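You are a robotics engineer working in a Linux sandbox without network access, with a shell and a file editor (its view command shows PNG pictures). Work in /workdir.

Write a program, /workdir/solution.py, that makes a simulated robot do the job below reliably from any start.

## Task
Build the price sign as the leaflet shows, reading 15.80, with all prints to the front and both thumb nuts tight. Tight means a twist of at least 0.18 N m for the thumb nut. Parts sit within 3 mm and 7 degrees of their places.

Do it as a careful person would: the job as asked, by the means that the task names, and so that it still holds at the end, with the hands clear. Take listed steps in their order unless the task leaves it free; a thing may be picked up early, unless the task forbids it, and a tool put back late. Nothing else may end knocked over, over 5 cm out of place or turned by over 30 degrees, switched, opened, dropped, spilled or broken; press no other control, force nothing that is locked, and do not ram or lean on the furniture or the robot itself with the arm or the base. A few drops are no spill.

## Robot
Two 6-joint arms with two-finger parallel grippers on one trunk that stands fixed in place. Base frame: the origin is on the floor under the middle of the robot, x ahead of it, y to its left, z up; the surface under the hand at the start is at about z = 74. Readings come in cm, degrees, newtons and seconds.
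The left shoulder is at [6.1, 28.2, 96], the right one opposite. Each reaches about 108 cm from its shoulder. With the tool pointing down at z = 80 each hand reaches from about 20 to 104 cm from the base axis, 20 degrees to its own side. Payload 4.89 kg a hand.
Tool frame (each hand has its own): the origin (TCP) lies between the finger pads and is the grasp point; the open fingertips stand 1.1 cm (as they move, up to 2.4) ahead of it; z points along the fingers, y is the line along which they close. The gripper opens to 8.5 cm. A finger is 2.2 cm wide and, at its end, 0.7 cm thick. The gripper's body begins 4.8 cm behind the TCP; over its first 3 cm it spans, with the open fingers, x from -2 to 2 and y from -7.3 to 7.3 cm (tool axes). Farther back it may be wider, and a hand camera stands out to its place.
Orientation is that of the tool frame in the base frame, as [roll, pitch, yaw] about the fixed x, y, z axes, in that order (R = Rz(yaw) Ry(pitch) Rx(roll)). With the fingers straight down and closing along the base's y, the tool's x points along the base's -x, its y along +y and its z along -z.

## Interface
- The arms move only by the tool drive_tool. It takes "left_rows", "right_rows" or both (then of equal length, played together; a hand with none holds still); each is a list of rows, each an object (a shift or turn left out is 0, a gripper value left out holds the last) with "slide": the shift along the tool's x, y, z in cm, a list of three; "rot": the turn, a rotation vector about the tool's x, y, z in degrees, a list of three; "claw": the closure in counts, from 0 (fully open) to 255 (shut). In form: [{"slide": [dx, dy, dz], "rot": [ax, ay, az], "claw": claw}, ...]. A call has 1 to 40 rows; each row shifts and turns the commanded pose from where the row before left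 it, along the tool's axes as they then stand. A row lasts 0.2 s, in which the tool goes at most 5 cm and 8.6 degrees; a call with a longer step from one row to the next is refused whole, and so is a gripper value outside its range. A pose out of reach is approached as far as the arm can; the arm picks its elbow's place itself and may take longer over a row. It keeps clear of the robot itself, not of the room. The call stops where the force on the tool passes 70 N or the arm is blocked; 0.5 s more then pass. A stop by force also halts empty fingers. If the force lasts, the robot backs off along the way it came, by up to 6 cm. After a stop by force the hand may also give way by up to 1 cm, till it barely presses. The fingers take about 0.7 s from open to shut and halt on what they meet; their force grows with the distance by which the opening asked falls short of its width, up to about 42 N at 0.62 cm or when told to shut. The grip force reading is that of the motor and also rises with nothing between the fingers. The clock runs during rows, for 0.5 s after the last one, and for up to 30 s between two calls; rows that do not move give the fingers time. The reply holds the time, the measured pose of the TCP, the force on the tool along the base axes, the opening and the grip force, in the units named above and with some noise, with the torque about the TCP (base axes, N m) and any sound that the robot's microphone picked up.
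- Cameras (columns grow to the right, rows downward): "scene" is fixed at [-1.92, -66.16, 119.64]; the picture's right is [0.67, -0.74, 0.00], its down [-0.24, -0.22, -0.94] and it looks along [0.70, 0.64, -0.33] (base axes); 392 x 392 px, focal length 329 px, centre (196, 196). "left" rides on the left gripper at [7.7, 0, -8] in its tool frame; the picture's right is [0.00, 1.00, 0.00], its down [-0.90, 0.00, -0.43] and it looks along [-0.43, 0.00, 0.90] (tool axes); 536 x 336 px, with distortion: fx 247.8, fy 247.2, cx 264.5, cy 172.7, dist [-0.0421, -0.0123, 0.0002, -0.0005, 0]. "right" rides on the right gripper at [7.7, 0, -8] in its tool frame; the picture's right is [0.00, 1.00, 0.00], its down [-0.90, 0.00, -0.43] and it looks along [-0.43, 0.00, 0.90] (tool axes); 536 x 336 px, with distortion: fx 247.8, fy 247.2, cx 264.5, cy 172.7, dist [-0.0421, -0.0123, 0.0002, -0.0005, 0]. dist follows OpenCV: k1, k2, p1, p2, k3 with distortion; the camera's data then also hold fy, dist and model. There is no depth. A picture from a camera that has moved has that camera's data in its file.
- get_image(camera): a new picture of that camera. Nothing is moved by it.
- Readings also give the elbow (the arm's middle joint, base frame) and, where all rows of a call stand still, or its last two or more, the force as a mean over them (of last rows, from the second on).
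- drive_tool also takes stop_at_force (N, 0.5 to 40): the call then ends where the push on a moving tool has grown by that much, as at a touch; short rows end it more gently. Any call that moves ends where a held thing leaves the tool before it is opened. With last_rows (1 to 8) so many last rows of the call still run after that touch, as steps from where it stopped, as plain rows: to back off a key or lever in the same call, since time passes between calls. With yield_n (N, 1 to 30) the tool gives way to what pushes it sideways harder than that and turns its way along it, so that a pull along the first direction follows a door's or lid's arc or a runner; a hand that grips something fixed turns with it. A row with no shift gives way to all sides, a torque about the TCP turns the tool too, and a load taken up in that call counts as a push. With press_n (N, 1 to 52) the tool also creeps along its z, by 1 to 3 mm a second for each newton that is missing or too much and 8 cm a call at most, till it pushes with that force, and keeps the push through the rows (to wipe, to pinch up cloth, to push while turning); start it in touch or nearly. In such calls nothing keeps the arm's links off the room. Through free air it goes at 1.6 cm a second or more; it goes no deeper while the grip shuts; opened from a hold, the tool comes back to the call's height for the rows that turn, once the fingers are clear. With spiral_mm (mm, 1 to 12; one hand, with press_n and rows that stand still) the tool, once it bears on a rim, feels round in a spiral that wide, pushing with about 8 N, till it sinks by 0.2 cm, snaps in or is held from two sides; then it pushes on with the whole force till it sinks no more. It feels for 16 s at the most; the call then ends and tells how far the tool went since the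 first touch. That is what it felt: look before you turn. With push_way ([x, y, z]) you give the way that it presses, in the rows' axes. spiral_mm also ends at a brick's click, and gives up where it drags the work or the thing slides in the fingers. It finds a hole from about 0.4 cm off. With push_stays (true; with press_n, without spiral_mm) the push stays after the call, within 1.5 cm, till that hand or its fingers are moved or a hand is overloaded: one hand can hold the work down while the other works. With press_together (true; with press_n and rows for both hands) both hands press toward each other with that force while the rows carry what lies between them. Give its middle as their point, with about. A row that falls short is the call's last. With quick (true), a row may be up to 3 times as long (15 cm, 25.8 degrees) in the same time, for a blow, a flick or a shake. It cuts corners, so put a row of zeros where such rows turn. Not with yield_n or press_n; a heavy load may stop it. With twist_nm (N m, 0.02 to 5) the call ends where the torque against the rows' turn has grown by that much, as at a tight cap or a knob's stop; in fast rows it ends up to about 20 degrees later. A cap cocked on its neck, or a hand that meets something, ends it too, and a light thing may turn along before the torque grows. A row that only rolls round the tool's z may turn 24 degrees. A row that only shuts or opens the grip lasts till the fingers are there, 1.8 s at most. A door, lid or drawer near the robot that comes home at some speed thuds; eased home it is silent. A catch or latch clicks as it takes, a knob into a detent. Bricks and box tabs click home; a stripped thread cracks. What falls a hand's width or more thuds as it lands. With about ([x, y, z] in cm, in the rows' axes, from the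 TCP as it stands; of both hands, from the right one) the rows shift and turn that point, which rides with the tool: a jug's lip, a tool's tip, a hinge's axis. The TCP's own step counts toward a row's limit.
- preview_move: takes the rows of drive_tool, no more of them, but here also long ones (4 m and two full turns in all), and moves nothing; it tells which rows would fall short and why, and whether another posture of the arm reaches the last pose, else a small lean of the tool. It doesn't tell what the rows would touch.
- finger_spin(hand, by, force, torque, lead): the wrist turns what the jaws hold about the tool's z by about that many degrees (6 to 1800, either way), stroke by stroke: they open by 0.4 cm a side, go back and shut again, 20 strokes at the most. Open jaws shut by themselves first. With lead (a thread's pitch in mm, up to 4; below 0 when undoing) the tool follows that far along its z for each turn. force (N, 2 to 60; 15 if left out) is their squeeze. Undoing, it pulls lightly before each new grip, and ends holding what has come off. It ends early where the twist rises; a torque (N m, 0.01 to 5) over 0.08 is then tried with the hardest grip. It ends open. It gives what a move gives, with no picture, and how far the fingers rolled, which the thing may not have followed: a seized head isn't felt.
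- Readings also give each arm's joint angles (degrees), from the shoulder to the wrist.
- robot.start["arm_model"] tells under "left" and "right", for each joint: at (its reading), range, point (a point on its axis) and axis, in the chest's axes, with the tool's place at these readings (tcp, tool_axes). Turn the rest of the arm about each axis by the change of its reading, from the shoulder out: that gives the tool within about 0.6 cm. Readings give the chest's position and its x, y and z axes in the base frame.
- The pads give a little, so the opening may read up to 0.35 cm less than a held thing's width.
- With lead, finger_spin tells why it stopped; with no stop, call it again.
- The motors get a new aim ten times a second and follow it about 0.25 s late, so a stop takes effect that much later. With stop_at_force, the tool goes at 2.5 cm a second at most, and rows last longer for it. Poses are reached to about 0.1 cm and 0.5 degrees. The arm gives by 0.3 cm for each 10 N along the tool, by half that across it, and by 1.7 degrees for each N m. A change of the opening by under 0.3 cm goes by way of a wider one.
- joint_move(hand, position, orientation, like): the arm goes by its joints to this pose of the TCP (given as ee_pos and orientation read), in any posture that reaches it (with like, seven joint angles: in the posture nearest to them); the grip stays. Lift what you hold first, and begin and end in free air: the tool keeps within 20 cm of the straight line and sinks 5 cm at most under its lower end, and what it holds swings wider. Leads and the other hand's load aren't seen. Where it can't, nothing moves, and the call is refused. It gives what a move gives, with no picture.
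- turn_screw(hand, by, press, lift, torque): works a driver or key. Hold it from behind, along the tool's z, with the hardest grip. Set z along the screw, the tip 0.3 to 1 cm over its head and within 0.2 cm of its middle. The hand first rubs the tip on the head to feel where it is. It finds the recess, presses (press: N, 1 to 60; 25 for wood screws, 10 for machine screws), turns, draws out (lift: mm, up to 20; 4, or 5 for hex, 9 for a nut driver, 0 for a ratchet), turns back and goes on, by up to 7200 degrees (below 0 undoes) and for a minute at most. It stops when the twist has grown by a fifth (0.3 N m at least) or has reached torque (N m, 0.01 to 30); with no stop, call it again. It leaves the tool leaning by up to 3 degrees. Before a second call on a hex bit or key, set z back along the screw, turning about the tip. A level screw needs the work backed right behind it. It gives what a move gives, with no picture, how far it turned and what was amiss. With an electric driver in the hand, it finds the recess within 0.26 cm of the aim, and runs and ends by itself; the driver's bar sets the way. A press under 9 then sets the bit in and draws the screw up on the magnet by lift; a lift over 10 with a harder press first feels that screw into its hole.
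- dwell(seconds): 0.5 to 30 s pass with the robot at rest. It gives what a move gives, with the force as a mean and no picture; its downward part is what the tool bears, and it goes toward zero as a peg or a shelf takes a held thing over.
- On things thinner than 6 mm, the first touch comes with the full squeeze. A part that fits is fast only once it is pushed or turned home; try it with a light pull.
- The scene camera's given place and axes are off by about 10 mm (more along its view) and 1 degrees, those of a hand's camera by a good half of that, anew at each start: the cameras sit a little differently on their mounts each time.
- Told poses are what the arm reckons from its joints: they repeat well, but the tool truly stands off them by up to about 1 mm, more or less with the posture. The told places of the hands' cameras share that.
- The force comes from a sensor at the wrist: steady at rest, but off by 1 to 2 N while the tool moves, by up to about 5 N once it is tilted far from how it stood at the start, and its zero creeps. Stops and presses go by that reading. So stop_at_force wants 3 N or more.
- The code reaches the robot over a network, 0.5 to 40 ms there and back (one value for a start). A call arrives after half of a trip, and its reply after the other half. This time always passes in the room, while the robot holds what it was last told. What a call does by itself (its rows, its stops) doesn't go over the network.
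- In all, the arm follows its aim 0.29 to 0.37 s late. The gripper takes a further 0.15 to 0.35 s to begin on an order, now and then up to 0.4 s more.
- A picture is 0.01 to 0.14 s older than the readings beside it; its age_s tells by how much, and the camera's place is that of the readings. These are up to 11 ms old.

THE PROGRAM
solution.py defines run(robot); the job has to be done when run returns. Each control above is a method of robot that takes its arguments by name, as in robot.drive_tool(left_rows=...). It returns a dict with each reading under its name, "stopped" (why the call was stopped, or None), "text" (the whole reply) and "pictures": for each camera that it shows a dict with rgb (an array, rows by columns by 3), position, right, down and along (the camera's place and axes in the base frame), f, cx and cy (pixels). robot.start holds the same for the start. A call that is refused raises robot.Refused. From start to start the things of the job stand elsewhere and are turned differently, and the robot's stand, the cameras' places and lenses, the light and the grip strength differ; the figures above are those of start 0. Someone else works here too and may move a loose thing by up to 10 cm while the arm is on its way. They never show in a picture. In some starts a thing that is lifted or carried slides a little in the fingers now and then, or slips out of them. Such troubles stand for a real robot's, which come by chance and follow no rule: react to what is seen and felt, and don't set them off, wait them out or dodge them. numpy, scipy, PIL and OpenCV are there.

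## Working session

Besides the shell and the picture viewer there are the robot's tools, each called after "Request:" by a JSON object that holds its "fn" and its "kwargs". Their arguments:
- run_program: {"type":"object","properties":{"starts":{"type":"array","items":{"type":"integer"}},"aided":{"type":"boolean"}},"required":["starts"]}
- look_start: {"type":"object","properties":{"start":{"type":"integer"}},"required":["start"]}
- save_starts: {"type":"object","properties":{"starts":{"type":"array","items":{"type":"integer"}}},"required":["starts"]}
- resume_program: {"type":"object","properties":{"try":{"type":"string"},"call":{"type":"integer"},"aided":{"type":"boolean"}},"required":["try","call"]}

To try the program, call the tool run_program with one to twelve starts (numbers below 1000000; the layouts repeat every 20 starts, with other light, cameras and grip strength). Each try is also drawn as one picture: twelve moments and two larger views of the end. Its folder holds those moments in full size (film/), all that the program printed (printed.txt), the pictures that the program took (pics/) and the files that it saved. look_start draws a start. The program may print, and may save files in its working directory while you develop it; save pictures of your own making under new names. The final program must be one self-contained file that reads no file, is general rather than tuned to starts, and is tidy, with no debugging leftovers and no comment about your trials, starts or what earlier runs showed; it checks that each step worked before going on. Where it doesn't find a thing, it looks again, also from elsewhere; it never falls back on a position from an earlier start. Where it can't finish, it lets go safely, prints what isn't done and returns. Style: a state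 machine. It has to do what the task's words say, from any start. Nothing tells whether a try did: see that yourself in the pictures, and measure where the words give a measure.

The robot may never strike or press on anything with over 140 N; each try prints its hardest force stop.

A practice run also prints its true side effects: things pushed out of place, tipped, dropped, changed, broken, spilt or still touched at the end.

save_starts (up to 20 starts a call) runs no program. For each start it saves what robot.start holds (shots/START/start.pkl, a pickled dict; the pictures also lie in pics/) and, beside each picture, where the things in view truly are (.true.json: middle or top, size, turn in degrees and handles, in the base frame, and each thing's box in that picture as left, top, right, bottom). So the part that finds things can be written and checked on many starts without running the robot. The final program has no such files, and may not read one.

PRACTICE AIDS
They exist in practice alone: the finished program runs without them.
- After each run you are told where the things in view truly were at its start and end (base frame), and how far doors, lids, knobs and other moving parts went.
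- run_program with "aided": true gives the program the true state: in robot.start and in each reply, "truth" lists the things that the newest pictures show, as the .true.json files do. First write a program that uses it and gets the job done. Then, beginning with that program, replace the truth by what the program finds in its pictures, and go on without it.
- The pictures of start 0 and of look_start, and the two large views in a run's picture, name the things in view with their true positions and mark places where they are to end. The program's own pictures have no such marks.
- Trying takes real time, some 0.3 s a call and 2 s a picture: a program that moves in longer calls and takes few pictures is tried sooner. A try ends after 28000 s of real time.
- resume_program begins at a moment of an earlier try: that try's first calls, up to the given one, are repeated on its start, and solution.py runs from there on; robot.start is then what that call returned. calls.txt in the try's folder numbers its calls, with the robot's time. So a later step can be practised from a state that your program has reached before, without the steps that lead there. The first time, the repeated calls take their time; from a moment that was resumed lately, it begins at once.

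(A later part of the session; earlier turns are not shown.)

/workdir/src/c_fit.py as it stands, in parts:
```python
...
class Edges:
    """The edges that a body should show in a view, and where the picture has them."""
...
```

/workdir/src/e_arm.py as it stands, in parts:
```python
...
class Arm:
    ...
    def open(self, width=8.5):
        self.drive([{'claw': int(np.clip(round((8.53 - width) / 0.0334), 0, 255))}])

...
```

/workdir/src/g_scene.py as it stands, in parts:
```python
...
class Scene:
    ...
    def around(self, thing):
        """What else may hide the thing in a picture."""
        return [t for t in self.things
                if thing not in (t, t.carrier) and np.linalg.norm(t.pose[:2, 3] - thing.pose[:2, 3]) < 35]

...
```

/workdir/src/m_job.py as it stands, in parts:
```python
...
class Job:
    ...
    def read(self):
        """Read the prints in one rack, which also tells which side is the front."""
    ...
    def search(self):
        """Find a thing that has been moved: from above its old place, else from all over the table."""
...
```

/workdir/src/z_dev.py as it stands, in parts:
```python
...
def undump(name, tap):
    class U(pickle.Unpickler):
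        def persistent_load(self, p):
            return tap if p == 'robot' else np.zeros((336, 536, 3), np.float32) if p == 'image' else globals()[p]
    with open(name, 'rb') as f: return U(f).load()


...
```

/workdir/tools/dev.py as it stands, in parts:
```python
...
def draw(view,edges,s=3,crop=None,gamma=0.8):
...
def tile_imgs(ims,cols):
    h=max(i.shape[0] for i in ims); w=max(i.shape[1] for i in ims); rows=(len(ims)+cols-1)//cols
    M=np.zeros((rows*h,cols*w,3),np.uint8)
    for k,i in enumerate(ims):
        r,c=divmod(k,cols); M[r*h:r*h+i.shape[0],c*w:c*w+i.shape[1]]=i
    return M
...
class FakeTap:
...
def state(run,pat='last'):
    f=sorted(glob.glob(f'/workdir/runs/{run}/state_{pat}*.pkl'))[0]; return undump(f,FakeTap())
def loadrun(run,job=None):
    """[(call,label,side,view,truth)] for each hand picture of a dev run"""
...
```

Request:
{"fn": "run_program", "kwargs": {"starts": [48,49,50,51,52,13], "aided": true}}

```text
start 48: the program ran to its end; ended at 1030 s after 421 calls; force stops 0; side effects: none; picture: runs/022_start48/film.png
truly, at the start (base frame, cm): sign base middle [65.4, 0.0, 76.2], turned -92.0 degrees; number one tile middle [53.4, 28.2, 78.3], turned -99.0 degrees; number five tile middle [68.4, 23.6, 78.3], turned -89.0 degrees; decimal point tile middle [52.3, 21.7, 78.3], turned -99.0 degrees; number eight tile middle [67.9, 43.4, 78.3], turned -89.0 degrees; number zero tile middle [54.5, 34.7, 78.3], turned -99.0 degrees; unit tile middle [68.1, 36.8, 78.3], turned -89.0 degrees; grooved post middle [58.4, -30.0, 84.0], turned -102.0 degrees; grooved post middle [57.0, -36.8, 84.0], turned 78.0 degrees; middle bar middle [44.8, -1.4, 74.7], turned 27.0 degrees; name board middle [69.7, -33.6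, 78.4], turned -77.0 degrees; top rail middle [77.6, -2.3, 75.3], turned 86.0 degrees; offer star middle [82.9, 29.4, 79.2], turned -55.0 degrees; thumb nut middle [53.5, -21.7, 74.8], turned -22.0 degrees; thumb nut middle [60.7, -20.9, 74.8], turned 38.0 degrees; number six tile middle [55.5, 41.2, 78.3], turned -99.0 degrees
truly, at the end (base frame, cm): sign base middle [65.4, 0.0, 76.2], turned -92.0 degrees; number one tile middle [65.7, 9.8, 79.1], turned -92.0 degrees; number five tile middle [65.6, 5.7, 79.1], turned -92.0 degrees; decimal point tile middle [65.5, 2.5, 79.1], turned -92.0 degrees; number eight tile middle [65.4, -0.6, 79.1], turned -91.0 degrees; number zero tile middle [65.3, -4.8, 79.1], turned -92.0 degrees; unit tile middle [65.2, -9.3, 79.1], turned -92.0 degrees; grooved post middle [65.8, 13.2, 84.8], turned -93.0 degrees; grooved post middle [65.0, -13.3, 84.8], turned 86.0 degrees; middle bar middle [65.4, -0.1, 83.5], turned 88.0 degrees; name board middle [65.4, 0.0, 87.8], turned -92.0 degrees; top rail middle [65.5, 0.0, 92.9], turned 88.0 degrees; offer star middle [65.5, 0.0, 97.2], turned -92.0 degrees; thumb nut middle [65.0, -13.3, 93.6], turned 21.0 degrees; thumb nut middle [65.8, 13.2, 93.6], turned 41.0 degrees; number six tile middle [55.5, 41.2, 78.3], turned -99.0 degrees
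step 14 calls 421 pictures 106 real 786 own 28 clock 1029.6

start 49: the program ran to its end; ended at 1078 s after 477 calls; force stops 0; side effects: none; picture: runs/022_start49/film.png
truly, at the start (base frame, cm): sign base middle [62.6, -4.3, 76.2], turned -87.0 degrees; number one tile middle [52.5, 28.3, 78.3], turned -117.0 degrees; number five tile middle [66.4, 17.1, 78.3], turned -93.0 degrees; decimal point tile middle [49.5, 22.5, 78.3], turned -117.0 degrees; number eight tile middle [67.3, 36.8, 78.3], turned -93.0 degrees; number zero tile middle [55.5, 34.2, 78.3], turned -117.0 degrees; unit tile middle [67.1, 30.2, 78.3], turned -93.0 degrees; grooved post middle [69.9, -36.6, 84.0], turned -90.0 degrees; grooved post middle [69.9, -43.6, 84.0], turned 90.0 degrees; middle bar middle [42.5, -1.2, 74.7], turned 106.0 degrees; name board middle [80.4, -31.5, 78.4], turned -93.0 degrees; top rail middle [78.8, -1.5, 75.3], turned -77.0 degrees; offer star middle [79.2, 20.6, 79.2], turned -70.0 degrees; thumb nut middle [43.2, -23.8, 74.8], turned -24.0 degrees; thumb nut middle [70.0, -27.0, 74.8], turned -17.0 degrees; number six tile middle [58.5, 40.1, 78.3], turned -117.0 degrees
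truly, at the end (base frame, cm): sign base middle [62.6, -4.3, 76.2], turned -87.0 degrees; number one tile middle [62.0, 5.5, 79.1], turned -87.0 degrees; number five tile middle [62.3, 1.4, 79.1], turned -87.0 degrees; decimal point tile middle [62.4, -1.8, 79.1], turned -87.0 degrees; number eight tile middle [62.6, -4.9, 79.1], turned -87.0 degrees; number zero tile middle [62.8, -9.1, 79.1], turned -87.0 degrees; unit tile middle [63.0, -13.5, 79.1], turned -87.0 degrees; grooved post middle [61.9, 9.0, 84.8], turned -89.0 degrees; grooved post middle [63.3, -17.6, 84.8], turned 91.0 degrees; middle bar middle [62.6, -4.3, 83.5], turned 93.0 degrees; name board middle [62.6, -4.3, 87.8], turned -87.0 degrees; top rail middle [62.5, -4.2, 92.9], turned -87.0 degrees; offer star middle [62.2, -4.3, 97.2], turned -87.0 degrees; thumb nut middle [63.3, -17.6, 93.6], turned 29.0 degrees; thumb nut middle [61.9, 9.0, 93.6], turned 25.0 degrees; number six tile middle [58.5, 40.1, 78.3], turned -117.0 degrees
read: the prints in the tile rack were not read
read: the prints in the tile rack were not read
read: the prints in the tile rack were not read
EVENT 402 grasp star lifted: star held err 0.03 0.03 -1.62 yaw -0.2 tilt 0 [76.1, 84.9] open 0.41
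insert: the star does not go in
put_back: the left arm was stopped: it fell short
put_back: the left arm was stopped: stopped in row 2 (left hand): the force on the tool changed by as much as was asked; the commanded pose now lies on the row's line, as far along as the tool got
EVENT 476 verify star verify: star  err -0.05 -0.35 0.00 yaw -0.2 tilt 5 [92.8, 101.6] open 1.8
step 14 calls 477 pictures 119 real 851 own 28 clock 1078.1

start 50: the program ran to its end; ended at 745 s after 425 calls; force stops 0; side effects: none; picture: runs/022_start50/film.png
truly, at the start (base frame, cm): sign base middle [64.0, -1.5, 76.2], turned -90.0 degrees; number one tile middle [45.7, 28.7, 78.3], turned -62.0 degrees; number five tile middle [61.7, 21.6, 78.3], turned -92.0 degrees; decimal point tile middle [48.8, 22.9, 78.3], turned -62.0 degrees; number eight tile middle [62.3, 41.4, 78.3], turned -92.0 degrees; number zero tile middle [42.6, 34.5, 78.3], turned -62.0 degrees; unit tile middle [62.2, 34.8, 78.3], turned -92.0 degrees; grooved post middle [51.1, -40.0, 84.0], turned -51.0 degrees; grooved post middle [55.5, -45.5, 84.0], turned 129.0 degrees; middle bar middle [49.1, 2.5, 74.7], turned 77.0 degrees; name board middle [75.3, -32.9, 78.4], turned -109.0 degrees; top rail middle [77.2, 4.0, 75.3], turned -102.0 degrees; offer star middle [81.1, 29.6, 79.2], turned -102.0 degrees; thumb nut middle [51.0, -30.8, 74.8], turned 173.0 degrees; thumb nut middle [55.7, -22.7, 74.8], turned 12.0 degrees; number three tile middle [61.9, 28.2, 78.3], turned -92.0 degrees
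truly, at the end (base frame, cm): sign base middle [64.0, -1.5, 76.2], turned -90.0 degrees; number one tile middle [63.9, 8.4, 79.1], turned -90.0 degrees; number five tile middle [64.0, 4.3, 79.1], turned -90.0 degrees; decimal point tile middle [64.0, 1.1, 79.1], turned -90.0 degrees; number eight tile middle [64.0, -2.1, 79.1], turned -90.0 degrees; number zero tile middle [63.9, -6.3, 79.1], turned -90.0 degrees; unit tile middle [64.0, -10.7, 79.1], turned -90.0 degrees; grooved post middle [64.0, 11.8, 84.8], turned -90.0 degrees; grooved post middle [64.0, -14.8, 84.8], turned 90.0 degrees; middle bar middle [64.0, -1.5, 83.5], turned 90.0 degrees; name board middle [64.1, -1.4, 87.8], turned -90.0 degrees; top rail middle [77.3, 4.0, 75.3], turned -102.0 degrees; offer star middle [81.1, 29.6, 79.2], turned -102.0 degrees; thumb nut middle [51.0, -30.8, 74.8], turned 173.0 degrees; thumb nut middle [55.7, -22.7, 74.8], turned 12.0 degrees; number six tile middle [39.5, 40.4, 78.3], turned -62.0 degrees
EVENT 226 grasp post lifted: post held err 0.02 0.02 -1.52 yaw -0.3 tilt 0 [77.2, 95.6] open 2.0
insert: the right arm was stopped: stopped in row 6 (right hand): the force on the tool changed by as much as was asked; the commanded pose now lies on the row's line, as far along as the tool got
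carry: the base is not where it was
search: the base was not found
carry: the base is not where it was
search: the base was not found
carry: the base is not where it was
search: the base was not found
carry: the base is not where it was
search: the base was not found
step 10 calls 425 pictures 108 real 524 own 34 clock 745.4

start 51: the program ran to its end; ended at 1207 s after 535 calls; force stops 0; side effects: none; picture: runs/022_start51/film.png
truly, at the start (base frame, cm): sign base middle [71.0, -3.0, 76.2], turned -88.0 degrees; number one tile middle [57.8, 28.3, 78.3], turned -80.0 degrees; number five tile middle [68.4, 23.4, 78.3], turned -84.0 degrees; decimal point tile middle [58.9, 21.8, 78.3], turned -80.0 degrees; number eight tile middle [66.2, 43.1, 78.3], turned -84.0 degrees; number zero tile middle [56.7, 34.8, 78.3], turned -80.0 degrees; unit tile middle [67.0, 36.5, 78.3], turned -84.0 degrees; grooved post middle [60.2, -36.4, 84.0], turned -67.0 degrees; grooved post middle [62.9, -42.8, 84.0], turned 113.0 degrees; middle bar middle [46.1, -1.1, 74.7], turned 36.0 degrees; name board middle [75.1, -36.3, 78.4], turned -78.0 degrees; top rail middle [80.0, 0.3, 75.3], turned -91.0 degrees; offer star middle [86.9, 20.7, 79.2], turned -78.0 degrees; thumb nut middle [60.1, -14.5, 74.8], turned -113.0 degrees; thumb nut middle [61.4, -27.1, 74.8], turned 170.0 degrees; number six tile middle [55.5, 41.3, 78.3], turned -80.0 degrees
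truly, at the end (base frame, cm): sign base middle [71.0, -3.0, 76.2], turned -88.0 degrees; number one tile middle [70.7, 6.9, 79.1], turned -88.0 degrees; number five tile middle [70.8, 2.8, 79.1], turned -89.0 degrees; decimal point tile middle [70.9, -0.5, 79.1], turned -88.0 degrees; number eight tile middle [70.9, -3.7, 79.1], turned -88.0 degrees; number zero tile middle [71.1, -7.8, 79.1], turned -88.0 degrees; unit tile middle [71.2, -12.3, 79.1], turned -89.0 degrees; grooved post middle [70.6, 10.3, 84.8], turned -90.0 degrees; grooved post middle [71.3, -16.3, 84.8], turned 89.0 degrees; middle bar middle [71.0, -3.0, 83.5], turned 92.0 degrees; name board middle [71.0, -2.9, 87.8], turned -88.0 degrees; top rail middle [71.1, -3.0, 92.9], turned -88.0 degrees; offer star middle [70.9, -3.0, 97.2], turned -88.0 degrees; thumb nut middle [70.6, 10.3, 93.6], turned -52.0 degrees; thumb nut middle [71.3, -16.3, 93.6], turned -140.0 degrees; number six tile middle [55.6, 41.3, 78.3], turned -80.0 degrees
EVENT 203 insert unit inserted: unit held err -0.02 0.09 -0.57 yaw 0.6 tilt 0 [75.6, 82.6] open 0.81
find: the post rack is not where it was
find: the post rack is not where it was
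EVENT 289 carry bar carried: bar held err 0.10 -0.04 -0.24 yaw -0.4 tilt 0 [95.2, 96.7] open 1.79
carry: the base is not where it was
search: the base was not found
carry: the base is not where it was
search: the base was not found
carry: the base is not where it was
search: the base was not found
EVENT 458 carry nut carried: post  err -0.20 0.32 0.00 yaw -1.2 tilt 0 [75.6, 94.0] open 2.41
step 14 calls 535 pictures 134 real 873 own 27 clock 1206.6

start 52: the program ran to its end; ended at 1081 s after 444 calls; force stops 0; side effects: none; picture: runs/022_start52/film.png
truly, at the start (base frame, cm): sign base middle [48.4, 0.6, 76.2], turned -85.0 degrees; number one tile middle [48.1, 31.2, 78.3], turned -76.0 degrees; number five tile middle [62.0, 14.1, 78.3], turned -95.0 degrees; decimal point tile middle [49.7, 24.8, 78.3], turned -76.0 degrees; number eight tile middle [63.8, 33.8, 78.3], turned -95.0 degrees; number zero tile middle [46.5, 37.6, 78.3], turned -76.0 degrees; unit tile middle [63.3, 27.3, 78.3], turned -95.0 degrees; grooved post middle [44.8, -34.5, 84.0], turned -127.0 degrees; grooved post middle [40.6, -40.2, 84.0], turned 53.0 degrees; middle bar middle [79.5, 0.3, 74.7], turned -85.0 degrees; name board middle [61.3, -22.1, 78.4], turned -85.0 degrees; top rail middle [74.3, -4.0, 75.3], turned 90.0 degrees; offer star middle [76.4, 20.2, 79.2], turned -103.0 degrees; thumb nut middle [36.5, -16.0, 74.8], turned -41.0 degrees; thumb nut middle [48.4, -25.3, 74.8], turned 136.0 degrees; number six tile middle [44.9, 44.0, 78.3], turned -76.0 degrees
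truly, at the end (base frame, cm): sign base middle [48.4, 0.6, 76.2], turned -85.0 degrees; number one tile middle [47.6, 10.4, 79.1], turned -86.0 degrees; number five tile middle [47.9, 6.3, 79.1], turned -86.0 degrees; decimal point tile middle [48.1, 3.2, 79.1], turned -85.0 degrees; number eight tile middle [48.4, 0.0, 79.1], turned -85.0 degrees; number zero tile middle [48.8, -4.1, 79.1], turned -85.0 degrees; unit tile middle [49.2, -8.6, 79.1], turned -85.0 degrees; grooved post middle [47.3, 13.8, 84.8], turned -87.0 degrees; grooved post middle [49.5, -12.6, 84.8], turned 93.0 degrees; middle bar middle [48.4, 0.6, 83.5], turned -85.0 degrees; name board middle [48.4, 0.7, 87.8], turned -85.0 degrees; top rail middle [48.4, 0.7, 92.9], turned -85.0 degrees; offer star middle [48.3, 0.6, 97.2], turned -85.0 degrees; thumb nut middle [47.3, 13.8, 93.6], turned -33.0 degrees; thumb nut middle [49.5, -12.5, 93.6], turned -153.0 degrees; number six tile middle [44.9, 44.0, 78.3], turned -76.0 degrees
EVENT 198 carry post carried: post held err -0.06 0.10 -0.25 yaw 0.0 tilt 0 [84.3, 102.7] open 1.99
EVENT 250 carry bar carried: bar held err 0.05 0.07 -0.34 yaw -0.2 tilt 0 [95.6, 97.0] open 1.78
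grasp: the fingers did not close on the rail
find: the rail is not where it was
carry: the base is not where it was
search: the base was not found
step 14 calls 444 pictures 117 real 795 own 27 clock 1080.5

start 13: the program ran to its end; ended at 1151 s after 502 calls; force stops 0; side effects: none; picture: runs/022_start13/film.png
truly, at the start (base frame, cm): sign base middle [64.7, -3.9, 76.2], turned -97.0 degrees; number one tile middle [49.2, 30.3, 78.3], turned -81.0 degrees; number five tile middle [64.2, 23.9, 78.3], turned -109.0 degrees; decimal point tile middle [50.2, 23.7, 78.3], turned -81.0 degrees; number eight tile middle [70.6, 42.6, 78.3], turned -109.0 degrees; number zero tile middle [48.1, 36.8, 78.3], turned -81.0 degrees; unit tile middle [68.5, 36.4, 78.3], turned -109.0 degrees; grooved post middle [67.6, -38.7, 84.0], turned -107.0 degrees; grooved post middle [65.5, -45.4, 84.0], turned 73.0 degrees; middle bar middle [43.7, -0.5, 74.7], turned 48.0 degrees; name board middle [78.7, -33.4, 78.4], turned -106.0 degrees; top rail middle [78.3, -1.1, 75.3], turned 72.0 degrees; offer star middle [82.5, 26.1, 79.2], turned -91.0 degrees; thumb nut middle [48.5, -28.6, 74.8], turned -117.0 degrees; thumb nut middle [54.5, -13.7, 74.8], turned -97.0 degrees; number three tile middle [66.4, 30.1, 78.3], turned -109.0 degrees
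truly, at the end (base frame, cm): sign base middle [64.7, -3.9, 76.2], turned -97.0 degrees; number one tile middle [65.9, 5.9, 79.1], turned -97.0 degrees; number five tile middle [65.4, 1.8, 79.1], turned -97.0 degrees; decimal point tile middle [65.0, -1.3, 79.1], turned -97.0 degrees; number eight tile middle [64.7, -4.4, 79.1], turned -97.0 degrees; number zero tile middle [64.1, -8.6, 79.1], turned -97.0 degrees; unit tile middle [63.6, -13.1, 79.1], turned -96.0 degrees; grooved post middle [66.3, 9.3, 84.8], turned -99.0 degrees; grooved post middle [63.1, -17.1, 84.8], turned 81.0 degrees; middle bar middle [64.7, -3.9, 83.5], turned -97.0 degrees; name board middle [64.7, -3.8, 87.8], turned -97.0 degrees; top rail middle [64.7, -3.9, 92.9], turned -97.0 degrees; offer star middle [64.7, -3.9, 97.2], turned -97.0 degrees; thumb nut middle [63.1, -17.1, 93.6], turned -68.0 degrees; thumb nut middle [66.3, 9.3, 93.6], turned -48.0 degrees; number six tile middle [47.1, 43.3, 78.3], turned -81.0 degrees
carry: the base is not where it was
search: the base was not found
carry: the base is not where it was
search: the base was not found
carry: the base is not where it was
search: the base was not found
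carry: the base is not where it was
search: the base was not found
step 14 calls 502 pictures 128 real 841 own 28 clock 1150.7
```

```bash
cd /workdir; grep -A75 "choose $" runs/022_start49/notes.txt | tail -48 | cut -c1-200; grep -A40 "find post" runs/022_start50/notes.txt | cut -c1-200 | head -50
```

```text
[379] 790s tighten nut
    spin ['chest axes: [[1.0, 0.0, 0.0], [0.0, 1.0, 0.0], [0.0, 0.0, 1.0]]', 'fingers rolled: 1130.0', 'strokes: 7'] [  63.27  -17.57   95.78 -179.8     0.1    43.5 ]
    spin ['chest axes: [[1.0, 0.0, 0.0], [0.0, 1.0, 0.0], [0.0, 0.0, 1.0]]', 'fingers rolled: 900.0', 'strokes: 6'] [ 63.36 -17.57  95.6  179.8    0.2   43.6 ]
    spin ['fingers rolled: 143.0', 'strokes: 3', 'stopped: the twist at the wrist rose to the torque asked for'] [ 63.29 -17.56  95.63 179.9    0.1   97.6 ]
    check 2.4 stopped in row 3 (right hand): the torque grew by the amount asked; the commanded pose is now the measured one 0.9
[386] 951s verify nut
    verify 0.89 [-0.02 -0.03  0.03  0.02 -0.26  0.  ] err -0.11 -0.02 0.00 yaw 0.0 tilt 0
[388] 955s choose 
[389] 958s find star
    found left 0.77 err 0.03 0.09 0.00 yaw -0.6 tilt 0
[391] 962s approach star
    above ('left', 0, 0, 0) 4.25 0.77 0.9 err 0.01 0.04 0.02 yaw -0.4 tilt 0
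[394] 967s grasp star
    gripped 0.41 31.6 [-1.4  0.3  1.3]
    lifted -0.4 0.41
    EVENT 402 grasp star lifted: star held err 0.03 0.03 -1.62 yaw -0.2 tilt 0 [76.1, 84.9] open 0.41
[402] 977s carry star
    base 0.73 err 0.13 0.02 0.00 yaw -0.2 tilt 0
[404] 980s insert star
    stopped 0 0 stopped in row 12 (l [-0.6  0.7  1.1] [-0.08 -0.1  -0.02] [0.02 0.03 1.58 0.2  0.   0.16]
    stopped 0 0.14 stopped in row 13 (l [-1.7  0.   0.9] [-0.15 -0.15 -0.04] [-0.03  0.12  1.62  0.   -0.1   0.16]
    stopped 0 -0.14 stopped in row 13 (l [-0.5 -0.2  1.2] [ 0.04 -0.13 -0.01] [ 0.   -0.13  1.6   0.1  -0.1   0.16]
    stopped 0.17 0 stopped in row 13 (l [-0.6  5.5  1.1] [ 0.19 -0.05  0.01] [ 0.09  0.    1.6  -0.    0.3   0.26]
    stopped -0.17 0 stopped in row 14 (l [-1.2 -3.   0.8] [-0.46 -0.24 -0.02] [-0.15  0.03  1.61  0.1   0.   -0.04]
    SETBACK insert the star does not go in
[432] 1012s put_back star
    SETBACK put_back the left arm was stopped: it fell short
[437] 1019s put_back star
    SETBACK put_back the left arm was stopped: stopped in row 2 (left hand): the force on the tool changed by as much as was asked; the commanded pose now lies on the row's line, as far along as the t
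[441] 1023s put_back star
    put back [ 0.    0.    1.65  0.1   0.2  -0.03]
[450] 1035s choose star
[450] 1035s find star
    found left 0.68 err 0.10 0.05 0.00 yaw -0.6 tilt 0
[452] 1038s approach star
    above ('left', 0, 8, 0) 4.16 0.64 0.92 err 0.06 0.00 0.04 yaw -0.4 tilt 0
[455] 1043s grasp star
    gripped 0.41 30.8 [-0.9  0.4  0.6]
    lifted -0.5 0.41
[463] 1053s carry star
    base 0.86 err -0.02 0.05 0.00 yaw -0.2 tilt 0
[465] 1057s insert star
    stopped 0 0 stopped in row 28 (l [-0.9  0.9  1. ] [-0.07 -0.14  0.  ] [-0.16  0.02 -0.03 -0.1   0.    0.05]
[474] 1070s verify star
    EVENT 476 verify star verify: star  err -0.05 -0.35 0.00 yaw -0.2 tilt 5 [92.8, 101.6] open 1.8
    verify 0.62 [ 0.03 -0.   -0.27  0.16 -0.28 -0.19] err -0.05 -0.35 0.00 yaw -0.2 tilt 5
[476] 1074s choose 
[476] 1074s finish 
[188] 311s find post
    found right 0.58 err 0.00 0.11 0.00 yaw -0.3 tilt 0
[190] 314s approach post
    above ('right', 0, 0, 0) 4.21 0.6 0.76 err 0.03 0.04 0.05 yaw -0.1 tilt 0
[193] 319s grasp post
    gripped 2.0 29.9 [ 0.   0.4 -0.2]
    lifted 1.6 2.0
[201] 331s carry post
    base 0.7 err 0.01 0.05 0.00 yaw 0.1 tilt 0
[203] 335s insert post
    stopped 0 0 None [0.1 0.4 6. ] [-0.16  0.13  0.02] [-0.03  0.03 -0.04  0.2  -0.2  -0.09]
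[211] 352s verify post
    verify 0.18 [ 0.03 -0.02  0.69  0.28 -0.17  0.11] err 0.01 0.02 0.00 yaw 0.1 tilt 0
    VERIFY FAILED
[213] 356s choose 
[213] 356s find post
    found right 0.79 err -0.04 -0.00 0.00 yaw 0.1 tilt 0
[215] 360s approach post
    above ('right', 180, 0, 180) 5.62 0.77 0.75 err -0.05 0.01 0.03 yaw -0.1 tilt 0
[218] 365s grasp post
    gripped 2.0 30.2 [ 0.3  0.8 -0.9]
    lifted 1.5 2.0
    EVENT 226 grasp post lifted: post held err 0.02 0.02 -1.52 yaw -0.3 tilt 0 [77.2, 95.6] open 2.0
[226] 376s carry post
    base 0.95 err 0.03 0.02 0.00 yaw 0.0 tilt 0
[228] 379s insert post
    SETBACK insert the right arm was stopped: stopped in row 6 (right hand): the force on the tool changed by as much as was asked; the commanded pose now lies on the row's line, as far along as the t
[229] 382s put_back post
    put back [-0.03  0.02  1.53  0.   -0.1   0.  ]
[238] 396s choose post
[238] 396s find post
    found right 0.47 err -0.04 -0.17 0.00 yaw 0.7 tilt 0
[240] 399s approach post
    above ('right', 0, 0, 180) 5.62 0.68 0.7 err -0.01 -0.03 0.09 yaw 0.0 tilt 0
[243] 404s grasp post
    gripped 2.0 29.8 [ 0.3  1.  -0.1]
    lifted 1.4 2.0
[251] 415s carry post
    base 0.87 err 0.01 -0.03 0.00 yaw -0.1 tilt 0
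[253] 418s insert post
    stopped 0 0 None [-1.2  0.4  6.5] [-0.11  0.05  0.02] [ 0.01 -0.01 -0.06 -0.1   0.2   0.  ]
[261] 436s verify post
    verify 0.22 [ 0.01  0.01  1.42 -0.01  0.12 -0.03] err -0.01 0.05 0.00 yaw -0.1 tilt 0
    VERIFY FAILED
[263] 439s choose 
[263] 439s find bar
    found right 0.75 err 0.06 0.07 0.00 yaw -0.7 tilt 0
[265] 442s approach bar
    above ('right', 180, 0, 0) 1.31 0.75 0.83 err 0.08 0.05 0.00 yaw -0.6 tilt 0
[268] 447s grasp bar
```

```bash
cd /workdir; cat > tools/summ.py <<'EOF'
import sys,re,glob,numpy as np,collections
D=collections.defaultdict(list)
for f in [g for a in sys.argv[1:] for g in sorted(glob.glob(f'/workdir/runs/{a}*/notes.txt'))]:
    lab=''
    for l in open(f):
        if l.startswith('['):
            w=l.split(); lab=w[3] if len(w)>3 else ''; lab='tile' if lab in('1','5','.','8','0','unit') else lab; continue
        w=l.split()
        if not w: continue
        num=lambda s:[float(x) for x in re.findall(r'-?\d+\.?\d*',s)]
        try:
            if w[0]=='found' and w[1] in('left','right'): D['found',lab].append([float(w[2])]+num(l.split('err')[1])[:4])
            if w[0]=='above' and 'err' in l: D['above',lab].append(num(l.split(')')[1].split('err')[0])+num(l.split('err')[1])[:4])
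            if w[0]=='base' and 'err' in l: D['base',lab].append([float(w[1])]+num(l.split('err')[1])[:4])
            if w[0]=='verify': D['verify',lab].append(num(l.split('err')[0])[:7])
            if w[0]=='lifted': D['lifted',lab].append(num(l))
            if w[0]=='stopped' : D['stopped',lab].append(num(l.split('[')[-1]))
        except Exception as e: print(f,l,e)
np.set_printoptions(precision=2,suppress=True,linewidth=200)
for k in sorted(D):
    n=max(len(x) for x in D[k]); A=np.array([x for x in D[k] if len(x)==n])
    print(k,len(A),'min',A.min(0),'med',np.median(A,0),'max',A.max(0))
EOF
python tools/summ.py 022; grep -h -E "VERIFY|check|read |spin" runs/022_start*/notes.txt | sed 's/np.float32//g; s/chest axes.*1.0\]\]//' | grep -v "^\[" | cut -c1-330 | head -70
```

```text
('above', 'bar') 8 min [ 0.37  0.75  0.83  0.02 -0.01 -0.03 -0.7 ] med [ 1.31  0.75  0.83  0.07  0.04 -0.01 -0.3 ] max [1.31 0.83 0.83 0.11 0.07 0.07 0.3 ]
('above', 'board') 6 min [ 3.68  0.68  0.8   0.01 -0.08 -0.02 -0.8 ] med [ 3.68  0.7   0.87  0.07  0.02 -0.01 -0.05] max [3.68 0.77 0.92 0.1  0.12 0.06 0.2 ]
('above', 'nut') 10 min [ 0.71  0.83  0.77 -0.07 -0.11 -0.02  0.  ] med [0.71 0.93 0.83 0.04 0.01 0.01 0.  ] max [0.71 0.96 0.92 0.12 0.1  0.05 0.  ]
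('above', 'post') 13 min [ 2.7   0.48  0.34 -0.05 -0.09 -0.02 -0.7 ] med [ 5.62  0.77  0.75 -0.01  0.    0.03 -0.3 ] max [5.62 0.87 0.92 0.12 0.07 0.09 0.2 ]
('above', 'rail') 16 min [ 0.16  0.69  0.83 -0.12 -0.06 -0.11 -0.6 ] med [ 1.32  0.79  0.96  0.01 -0.01  0.01  0.  ] max [1.32 0.9  0.96 0.15 0.08 0.05 0.4 ]
('above', 'star') 6 min [ 4.16  0.64  0.81 -0.16 -0.08 -0.03 -0.7 ] med [ 4.25  0.76  0.94  0.01  0.    0.02 -0.35] max [4.25 0.8  0.96 0.06 0.08 0.08 0.4 ]
('above', 'tile') 36 min [ 0.91  0.53  0.73 -0.11 -0.14 -0.11 -0.8 ] med [ 1.59  0.65  0.89  0.   -0.03 -0.01 -0.2 ] max [1.88 0.92 0.97 0.09 0.09 0.06 0.2 ]
('base', 'bar') 8 min [ 0.   -0.16 -0.03  0.   -0.5 ] med [ 0.8   0.06  0.    0.   -0.3 ] max [0.86 0.07 0.06 0.   0.3 ]
('base', 'board') 6 min [ 0.89 -0.1  -0.07  0.   -0.4 ] med [ 0.92  0.05 -0.03  0.   -0.1 ] max [0.93 0.12 0.04 0.   0.3 ]
('base', 'nut') 10 min [ 0.53 -0.17 -0.11  0.   -0.9 ] med [ 0.81  0.03  0.04  0.   -0.25] max [0.94 0.12 0.1  0.   0.4 ]
('base', 'post') 13 min [ 0.55 -0.14 -0.08  0.   -0.4 ] med [ 0.88  0.01  0.05  0.   -0.1 ] max [0.96 0.07 0.16 0.   0.3 ]
('base', 'rail') 15 min [ 0.   -0.17 -0.07  0.   -0.4 ] med [ 0.    0.03 -0.02  0.   -0.1 ] max [0.86 0.1  0.11 0.   0.3 ]
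('base', 'star') 6 min [ 0.73 -0.13 -0.04  0.   -0.5 ] med [ 0.91  0.03  0.03  0.   -0.2 ] max [0.95 0.13 0.06 0.   0.4 ]
('base', 'tile') 36 min [ 0.32 -0.15 -0.08  0.   -0.4 ] med [ 0.89  0.    0.01  0.   -0.1 ] max [0.98 0.16 0.09 0.   0.5 ]
('found', 'bar') 8 min [ 0.75 -0.02 -0.01  0.   -0.7 ] med [ 0.75  0.04  0.04  0.   -0.35] max [0.83 0.08 0.1  0.   0.4 ]
('found', 'board') 6 min [ 0.68 -0.01 -0.02  0.   -0.9 ] med [ 0.7   0.04  0.06  0.   -0.1 ] max [0.77 0.08 0.13 0.   0.2 ]
('found', 'nut') 10 min [ 0.83 -0.09 -0.08  0.    0.  ] med [ 0.93  0.01 -0.01  0.    0.  ] max [0.96 0.1  0.09 0.   0.  ]
('found', 'post') 15 min [ 0.09 -0.06 -0.17  0.   -1.6 ] med [ 0.72  0.    0.02  0.   -0.3 ] max [ 0.87 24.05 22.22  0.   32.8 ]
('found', 'rail') 17 min [  0.01  -3.03  -5.44   0.   -10.7 ] med [0.79 0.01 0.03 0.   0.  ] max [0.9  0.11 0.07 0.   0.4 ]
('found', 'star') 6 min [ 0.68 -0.08 -0.04 -0.   -1.  ] med [ 0.76 -0.01  0.03  0.   -0.5 ] max [ 0.83  0.1   0.1  -0.    0.4 ]
('found', 'tile') 36 min [ 0.53 -0.08 -0.08  0.   -0.9 ] med [ 0.66  0.    0.01  0.   -0.3 ] max [0.92 0.06 0.13 0.   0.3 ]
('lifted', 'bar') 8 min [-0.4   1.78] med [0.85 1.81] max [1.8  1.81]
('lifted', 'board') 6 min [-0.5   0.38] med [0.6  0.41] max [1.1  0.41]
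('lifted', 'nut') 10 min [-0.9  2.4] med [0.25 2.49] max [0.8  2.59]
('lifted', 'post') 13 min [-0.3   1.99] med [1.1 2. ] max [1.9 2. ]
('lifted', 'rail') 15 min [-0.4  2.4] med [0.9  2.41] max [1.5  2.42]
('lifted', 'star') 6 min [-0.5   0.38] med [0.1  0.41] max [2.   0.41]
('lifted', 'tile') 36 min [-0.1   0.79] med [0.45 0.88] max [1.7  0.93]
('stopped', 'bar') 6 min [-0.05 -0.05 -0.02 -0.2  -0.2  -0.09] med [ 0.   -0.    0.01 -0.1  -0.1   0.08] max [0.02 0.05 0.39 0.1  0.2  0.24]
('stopped', 'board') 6 min [-0.07  0.02 -0.07 -0.2  -0.3  -0.21] med [-0.01  0.04 -0.03  0.    0.1   0.03] max [0.05 0.07 0.06 0.1  0.2  0.13]
('stopped', 'nut') 13 min [-0.05 -0.14  0.49 -0.2  -0.21 -0.25] med [0.   0.02 0.58 0.07 0.   0.17] max [0.05 0.17 1.18 0.2  0.3  0.3 ]
('stopped', 'post') 12 min [-0.05 -0.08 -0.06 -0.2  -0.2  -0.22] med [-0.01  0.01 -0.02  0.1   0.   -0.03] max [0.05 0.05 0.19 0.3  0.2  0.27]
('stopped', 'rail') 5 min [-0.07 -0.1  -0.07 -0.1  -0.1  -0.14] med [-0.03  0.   -0.01  0.1   0.    0.1 ] max [0.02 0.05 0.1  0.2  0.3  0.11]
('stopped', 'star') 10 min [-0.16 -0.13 -0.07 -0.1  -0.1  -0.09] med [0.   0.03 0.82 0.   0.   0.12] max [0.09 0.12 1.62 0.2  0.3  0.26]
('stopped', 'tile') 43 min [-0.11 -0.13 -0.05 -0.29 -0.5  -0.31] med [ 0.    0.01  0.03  0.    0.   -0.02] max [0.21 0.17 1.26 0.29 0.3  0.21]
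('verify', 'bar') 6 min [ 0.   -0.22 -0.13 -0.04 -0.82 -1.21 -0.96] med [ 0.37 -0.03  0.   -0.02  1.04 -0.41 -0.21] max [ 0.58  0.27  0.04  0.18  2.7   1.45 -0.03]
('verify', 'board') 6 min [ 0.5  -0.04 -0.01  0.   -0.13 -0.21 -0.01] med [ 0.67 -0.01  0.    0.03  0.05 -0.09  0.03] max [0.89 0.06 0.01 0.04 0.28 0.08 0.3 ]
('verify', 'nut') 10 min [ 0.69 -0.03 -0.04 -0.13 -0.12 -0.31  0.  ] med [ 0.83 -0.01 -0.02 -0.01  0.06  0.2   0.  ] max [ 0.89  0.01 -0.01  0.07  0.45  0.6   0.  ]
('verify', 'post') 12 min [ 0.18 -0.01 -0.02 -0.07 -0.16 -0.27 -0.03] med [ 0.34  0.01  0.01  0.56 -0.01 -0.09  0.03] max [0.51 0.05 0.02 1.42 0.28 0.12 0.17]
('verify', 'rail') 5 min [ 0.78 -0.02 -0.03 -0.02 -1.22 -0.25  0.  ] med [ 0.83 -0.02  0.02  0.    0.73  0.07  0.15] max [ 0.95 -0.    0.05  0.03  2.48  0.33  0.34]
('verify', 'star') 5 min [ 0.62 -0.02 -0.07 -0.27 -0.92 -0.28 -0.21] med [ 0.74 -0.01  0.    0.04  0.21  0.23 -0.14] max [0.91 0.03 0.06 0.27 1.11 0.62 0.2 ]
('verify', 'tile') 36 min [ 0.48 -0.2  -0.02 -0.11 -0.64 -0.63 -0.2 ] med [ 0.67 -0.04  0.   -0.02  0.07  0.36  0.02] max [0.89 0.06 0.03 0.12 0.63 1.7  0.42]
    read tile rack 0.89 ['6', '0', '1', '.'] [[((0.202), ('6', True)), ((0.274), ('5', True))], [((0.125), ('0', True)), ((0.209), ('8', True))], [((0.038), ('1', True)), ((0.189), ('0', False))], [((0.073), ('.', True)), ((0.084), ('.', False))]]
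    read tile rack 0.91 ['8', 'unit', '3', '5'] [[((0.227), ('8', True)), ((0.293), ('0', True))], [((0.087), ('unit', True)), ((0.151), ('unit', False))], [((0.101), ('3', True)), ((0.182), ('7', True))], [((0.17), ('5', True)), ((0.258), ('9', True))]]
    read star rack 0.9 ['star'] [(0.083194986)]
    read board rack 0.83 ['board'] [(0.46933603)]
    VERIFY FAILED
    spin ['', 'fingers rolled: 1100.0', 'strokes: 7'] [  66.24    9.42   95.64 -179.7     0.2    63.8 ]
    spin ['', 'fingers rolled: 900.0', 'strokes: 6'] [ 66.22   9.43  95.35 179.1    0.    64.2 ]
    spin ['fingers rolled: 140.0', 'strokes: 3', 'stopped: it turns too hard, or the strokes slip, at about 0.34 N m'] [ 66.31   9.44  95.28 179.6    0.3   98.2 ]
    check 2.55 stopped in row 3 (right hand): the torque grew by the amount asked; the commanded pose is now the measured one 0.7
    spin ['', 'fingers rolled: 1120.0', 'strokes: 7'] [ 63.19 -17.06  95.8  179.5    0.1   43.5 ]
    spin ['', 'fingers rolled: 900.0', 'strokes: 6'] [  63.02  -17.03   95.63 -179.6     0.2    43.8 ]
    spin ['fingers rolled: 145.0', 'strokes: 3', 'stopped: the twist at the wrist rose to the torque asked for'] [  63.06  -17.     95.6  -179.8     0.2    89.3 ]
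    check 2.41 stopped in row 3 (right hand): the torque grew by the amount asked; the commanded pose is now the measured one 0.9
    read tile rack 0.89 ['6', '0', '1', '.'] [[((0.207), ('6', True)), ((0.271), ('5', True))], [((0.13), ('0', True)), ((0.212), ('8', True))], [((0.049), ('1', True)), ((0.176), ('0', False))], [((0.077), ('.', True)), ((0.078), ('.', False))]]
    read tile rack 0.85 ['8', 'unit', '3', '5'] [[((0.232), ('8', True)), ((0.273), ('0', True))], [((0.091), ('unit', True)), ((0.17), ('unit', False))], [((0.124), ('3', True)), ((0.164), ('7', True))], [((0.183), ('5', True)), ((0.275), ('9', True))]]
    read star rack 0.84 ['star'] [(0.06408812)]
    read board rack 0.69 ['board'] [(0.5585722)]
    VERIFY FAILED
    spin ['', 'fingers rolled: 1110.0', 'strokes: 7'] [  65.98   13.12   95.86 -178.8    -0.4    58.8 ]
    spin ['', 'fingers rolled: 900.0', 'strokes: 6'] [ 65.98  13.05  95.68 180.    -0.2   59.  ]
    spin ['fingers rolled: 181.0', 'strokes: 4', 'stopped: the twist at the wrist rose to the torque asked for'] [  66.11   13.23   95.67  179.9     0.2  -161.6 ]
    check 2.4 stopped in row 5 (right hand): the torque grew by the amount asked; the commanded pose is now the measured one 1.9
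    spin ['', 'fingers rolled: 1130.0', 'strokes: 7'] [ 65.04 -13.46  95.75 180.     0.3   39.  ]
    spin ['', 'fingers rolled: 900.0', 'strokes: 6'] [  65.14  -13.43   95.55 -179.8    -0.1    39.1 ]
    spin ['fingers rolled: 143.0', 'strokes: 3', 'stopped: the twist at the wrist rose to the torque asked for'] [  65.13  -13.4    95.54 -179.6     0.1    89.8 ]
    check 2.4 stopped in row 3 (right hand): the torque grew by the amount asked; the commanded pose is now the measured one 1.2
    read tile rack 0.85 ['8', 'unit', '7', '5'] [[((0.245), ('8', True)), ((0.264), ('0', True))], [((0.089), ('unit', True)), ((0.194), ('unit', False))], [((0.135), ('7', True)), ((0.136), ('3', True))], [((0.194), ('5', True)), ((0.289), ('9', True))]]
    read tile rack 0.92 ['6', '0', '1', None] [[((0.231), ('6', True)), ((0.28), ('5', True))], [((0.145), ('0', True)), ((0.229), ('8', True))], [((0.057), ('1', True)), ((0.132), ('0', False))], [((0.064), ('.', False)), ((0.065), ('.', True))]]
    SETBACK read the prints in the tile rack were not read
    read tile rack 0.89 [None, '0', '1', '.'] [[((0.292), ('6', True)), ((0.317), ('5', True))], [((0.189), ('0', True)), ((0.258), ('7', True))], [((0.064), ('1', True)), ((0.127), ('0', False))], [((0.042), ('.', True)), ((0.048), ('.', False))]]
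    SETBACK read the prints in the tile rack were not read
    read tile rack 0.79 ['6', '0', '1', None] [[((0.18), ('6', True)), ((0.232), ('5', True))], [((0.156), ('0', True)), ((0.223), ('7', True))], [((0.074), ('1', True)), ((0.125), ('0', False))], [((0.077), ('.', False)), ((0.093), ('.', True))]]
    SETBACK read the prints in the tile rack were not read
    read tile rack 0.86 ['6', '0', '1', '.'] [[((0.236), ('6', True)), ((0.271), ('5', True))], [((0.156), ('0', True)), ((0.234), ('7', True))], [((0.057), ('1', True)), ((0.124), ('0', False))], [((0.064), ('.', True)), ((0.066), ('.', False))]]
    read star rack 0.89 ['star'] [(0.025802307)]
    read board rack 0.59 ['board'] [(0.5529258)]
    VERIFY FAILED
    spin ['', 'fingers rolled: 1110.0', 'strokes: 7'] [  61.83    9.09   95.68 -180.      0.6    63.3 ]
    spin ['', 'fingers rolled: 900.0', 'strokes: 6'] [  61.91    9.09   95.53 -179.1    -0.2    63.4 ]
    spin ['fingers rolled: 181.0', 'strokes: 4', 'stopped: the twist at the wrist rose to the torque asked for'] [  61.9     9.08   95.52  179.2     0.   -130.6 ]
    check 2.4 stopped in row 4 (right hand): the torque grew by the amount asked; the commanded pose is now the measured one 1.6
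    spin ['', 'fingers rolled: 1130.0', 'strokes: 7'] [  63.27  -17.57   95.78 -179.8     0.1    43.5 ]
    spin ['', 'fingers rolled: 900.0', 'strokes: 6'] [ 63.36 -17.57  95.6  179.8    0.2   43.6 ]
    spin ['fingers rolled: 143.0', 'strokes: 3', 'stopped: the twist at the wrist rose to the torque asked for'] [ 63.29 -17.56  95.63 179.9    0.1   97.6 ]
    check 2.4 stopped in row 3 (right hand): the torque grew by the amount asked; the commanded pose is now the measured one 0.9
    read tile rack 0.85 ['8', 'unit', '3', '5'] [[((0.209), ('8', True)), ((0.253), ('0', True))], [((0.091), ('unit', True)), ((0.169), ('unit', False))], [((0.122), ('3', True)), ((0.165), ('7', True))], [((0.178), ('5', True)), ((0.269), ('9', True))]]
    read tile rack 0.93 ['6', '0', '1', '.'] [[((0.195), ('6', True)), ((0.267), ('5', True))], [((0.143), ('0', True)), ((0.228), ('8', True))], [((0.047), ('1', True)), ((0.176), ('0', False))], [((0.072), ('.', True)), ((0.09), ('.', False))]]
    read star rack 0.91 ['star'] [(0.071204476)]
    read board rack 0.75 ['board'] [(0.52662736)]
    VERIFY FAILED
    VERIFY FAILED
    VERIFY FAILED
    read tile rack 0.89 ['6', '0', '1', '.'] [[((0.216), ('6', True)), ((0.279), ('5', True))], [((0.144), ('0', True)), ((0.227), ('8', True))], [((0.044), ('1', True)), ((0.189), ('0', False))], [((0.077), ('.', True)), ((0.084), ('.', False))]]
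    read tile rack 0.8 ['8', 'unit', '3', '5'] [[((0.214), ('8', True)), ((0.272), ('0', True))], [((0.089), ('unit', True)), ((0.154), ('unit', False))], [((0.118), ('3', True)), ((0.175), ('7', True))], [((0.164), ('5', True)), ((0.259), ('9', True))]]
    read star rack 0.84 ['star'] [(0.08169474)]
    read board rack 0.57 ['board'] [(0.49474314)]
    VERIFY FAILED
    VERIFY FAILED
    spin ['', 'fingers rolled: 1110.0', 'strokes: 7'] [  70.75   10.37   95.79 -179.7     0.     62.1 ]
    spin ['', 'fingers rolled: 900.0', 'strokes: 6'] [  70.66   10.36   95.64 -179.6     0.1    61.7 ]
    spin ['fingers rolled: 145.0', 'strokes: 3', 'stopped: the twist at the wrist rose to the torque asked for'] [  70.62   10.36   95.63 -179.6    -0.4   107.2 ]
    check 2.41 stopped in row 4 (right hand): the torque grew by the amount asked; the commanded pose is now the measured one 1.4
    spin ['', 'fingers rolled: 1130.0', 'strokes: 7'] [ 71.32 -16.25  95.71 179.5   -0.7   42.3 ]
    spin ['', 'fingers rolled: 900.0', 'strokes: 6'] [ 71.24 -16.24  95.43 179.8   -0.4   42.  ]
    spin ['fingers rolled: 134.0', 'strokes: 3', 'stopped: the twist at the wrist rose to the torque asked for'] [ 71.3  -16.24  95.38 179.5   -0.2  108.  ]
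    check 2.41 stopped in row 3 (right hand): the torque grew by the amount asked; the commanded pose is now the measured one 1.0
    read tile rack 0.92 ['6', '0', '1', '.'] [[((0.219), ('6', True)), ((0.275), ('5', True))], [((0.14), ('0', True)), ((0.221), ('8', True))], [((0.055), ('1', True)), ((0.154), ('0', False))], [((0.065), ('.', True)), ((0.068), ('.', False))]]
    read tile rack 0.74 ['8', 'unit', '3', '5'] [[((0.218), ('8', True)), ((0.268), ('0', True))], [((0.089), ('unit', True)), ((0.168), ('unit', False))], [((0.116), ('3', True)), ((0.145), ('7', True))], [((0.174), ('5', True)), ((0.264), ('9', True))]]
    read star rack 0.91 ['star'] [(0.058879547)]
    read board rack 0.62 ['board'] [(0.46448982)]
```

```bash
cd /workdir; grep -h -E "search|not where" runs/022_start5[012]/notes.txt | sed 's/np.float64//g; s/array//g' | cut -c1-250 | head -40; cat > tools/t23.py <<'EOF'
exec(open('/workdir/tools/dev.py').read())
ims=[]
for run in sys.argv[1:]:
    last=state(run); V=loadrun(run,last)
    for f in sorted(glob.glob(f'/workdir/runs/{run}/state_verify*.pkl'),key=lambda f:int(f.split('_')[-1][:-4])):
        job=undump(f,FakeTap()); n=int(f.split('_')[-1][:-4])
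        if job.part.kind not in('post','bar'): continue
        v=[v for v in V if v.call>n][0]; part=job.part
        e=Edges(v,part,job.scene.around(part)); e.search(3)
        ims.append(draw(v,[e],s=1))
cv2.imwrite('/workdir/v/ver.png',tile_imgs(ims,3))
EOF
python tools/t23.py 022_start48 022_start50 022_start52
```

```text
    SETBACK carry the base is not where it was
[329] 571s search rail
    search base False [((0.15), ([ 64.13, -21.21, -89.65])), ((0.18), ([ 63.01,  16.81, -82.39])), ((0.14), ([  62.99,  -19.01, -100.01]))] err 0.03 -0.07 0.00 yaw -0.1 tilt 0
    SETBACK search the base was not found
    SETBACK carry the base is not where it was
[357] 617s search rail
    search base False [((0.14), ([ 64.17, -21.08, -89.31])), ((0.18), ([ 63.05,  16.76, -82.6 ])), ((0.14), ([  66.44,   15.64, -103.11]))] err 0.03 -0.07 0.00 yaw -0.1 tilt 0
    SETBACK search the base was not found
    SETBACK carry the base is not where it was
[387] 668s search rail
    search base False [((0.17), ([ 64.12, -21.19, -89.69])), ((0.18), ([ 63.05,  16.78, -82.55])), ((0.12), ([  57.57,  -15.67, -162.41]))] err 0.03 -0.07 0.00 yaw -0.1 tilt 0
    SETBACK search the base was not found
    SETBACK carry the base is not where it was
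[413] 717s search rail
    search base False [((0.17), ([ 64.11, -21.52, -89.66])), ((0.18), ([ 63.04,  16.75, -82.45])), ((0.12), ([  57.43,  -15.77, -163.19]))] err 0.03 -0.07 0.00 yaw -0.1 tilt 0
    SETBACK search the base was not found
    SETBACK find the post rack is not where it was
[235] 393s search post
    search post rack True [((0.37), ([  82.06,  -66.02, -106.88])), ((0.34), ([ 61.86, -40.18, -66.8 ])), ((0.25), ([ 83.62, -63.48, -88.36]))] err -19.31 -27.35 0.00 yaw 39.9 tilt 0
    SETBACK find the post rack is not where it was
[241] 401s search post
    search post rack True [((0.35), ([ 61.35, -39.24, -66.92])), ((0.19), ([ 83.49, -60.74, -89.89])), ((0.18), ([ 81.28, -67.69, -91.74]))] err ?
    SETBACK carry the base is not where it was
[343] 584s search rail
    search base False [((0.0), ([ 88.81, -16.86, -45.87])), ((0.17), ([ 65.63,  12.45, -63.01])), ((0.15), ([ 66.95,   9.11, -60.98]))] err 0.06 -0.02 0.00 yaw 0.3 tilt 0
    SETBACK search the base was not found
    SETBACK carry the base is not where it was
[369] 630s search rail
    search base False [((0.0), ([ 88.44, -16.56, -43.24])), ((0.16), ([ 65.63,  12.47, -62.95])), ((0.16), ([ 66.65,  10.  , -60.7 ]))] err 0.06 -0.02 0.00 yaw 0.3 tilt 0
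    SETBACK search the base was not found
    SETBACK carry the base is not where it was
[401] 686s search rail
    search base False [((0.0), ([ 88.2 , -16.26, -47.2 ])), ((0.15), ([ 82.33, -17.67,  -7.44])), ((0.0), ([  92.  ,  -31.69, -116.81]))] err 0.06 -0.02 0.00 yaw 0.3 tilt 0
    SETBACK search the base was not found
    SETBACK find the rail is not where it was
[298] 534s search rail
    search rail True [((1.03), ([ 67.74,  -0.61, -97.48])), ((0.33), ([ 67.53,  -2.23, -97.48])), ((0.36), ([ 67.97,   1.11, -97.46]))] err 0.08 0.07 0.00 yaw -0.5 tilt 0
    SETBACK carry the base is not where it was
[319] 564s search rail
    search base False [((0.16), ([ 45.21,  15.41, -70.68])), ((0.14), ([ 42.61,  12.99, -53.7 ])), ((0.17), ([ 47.15,  16.98, -85.81]))] err 0.04 0.04 0.00 yaw 0.2 tilt 0
```

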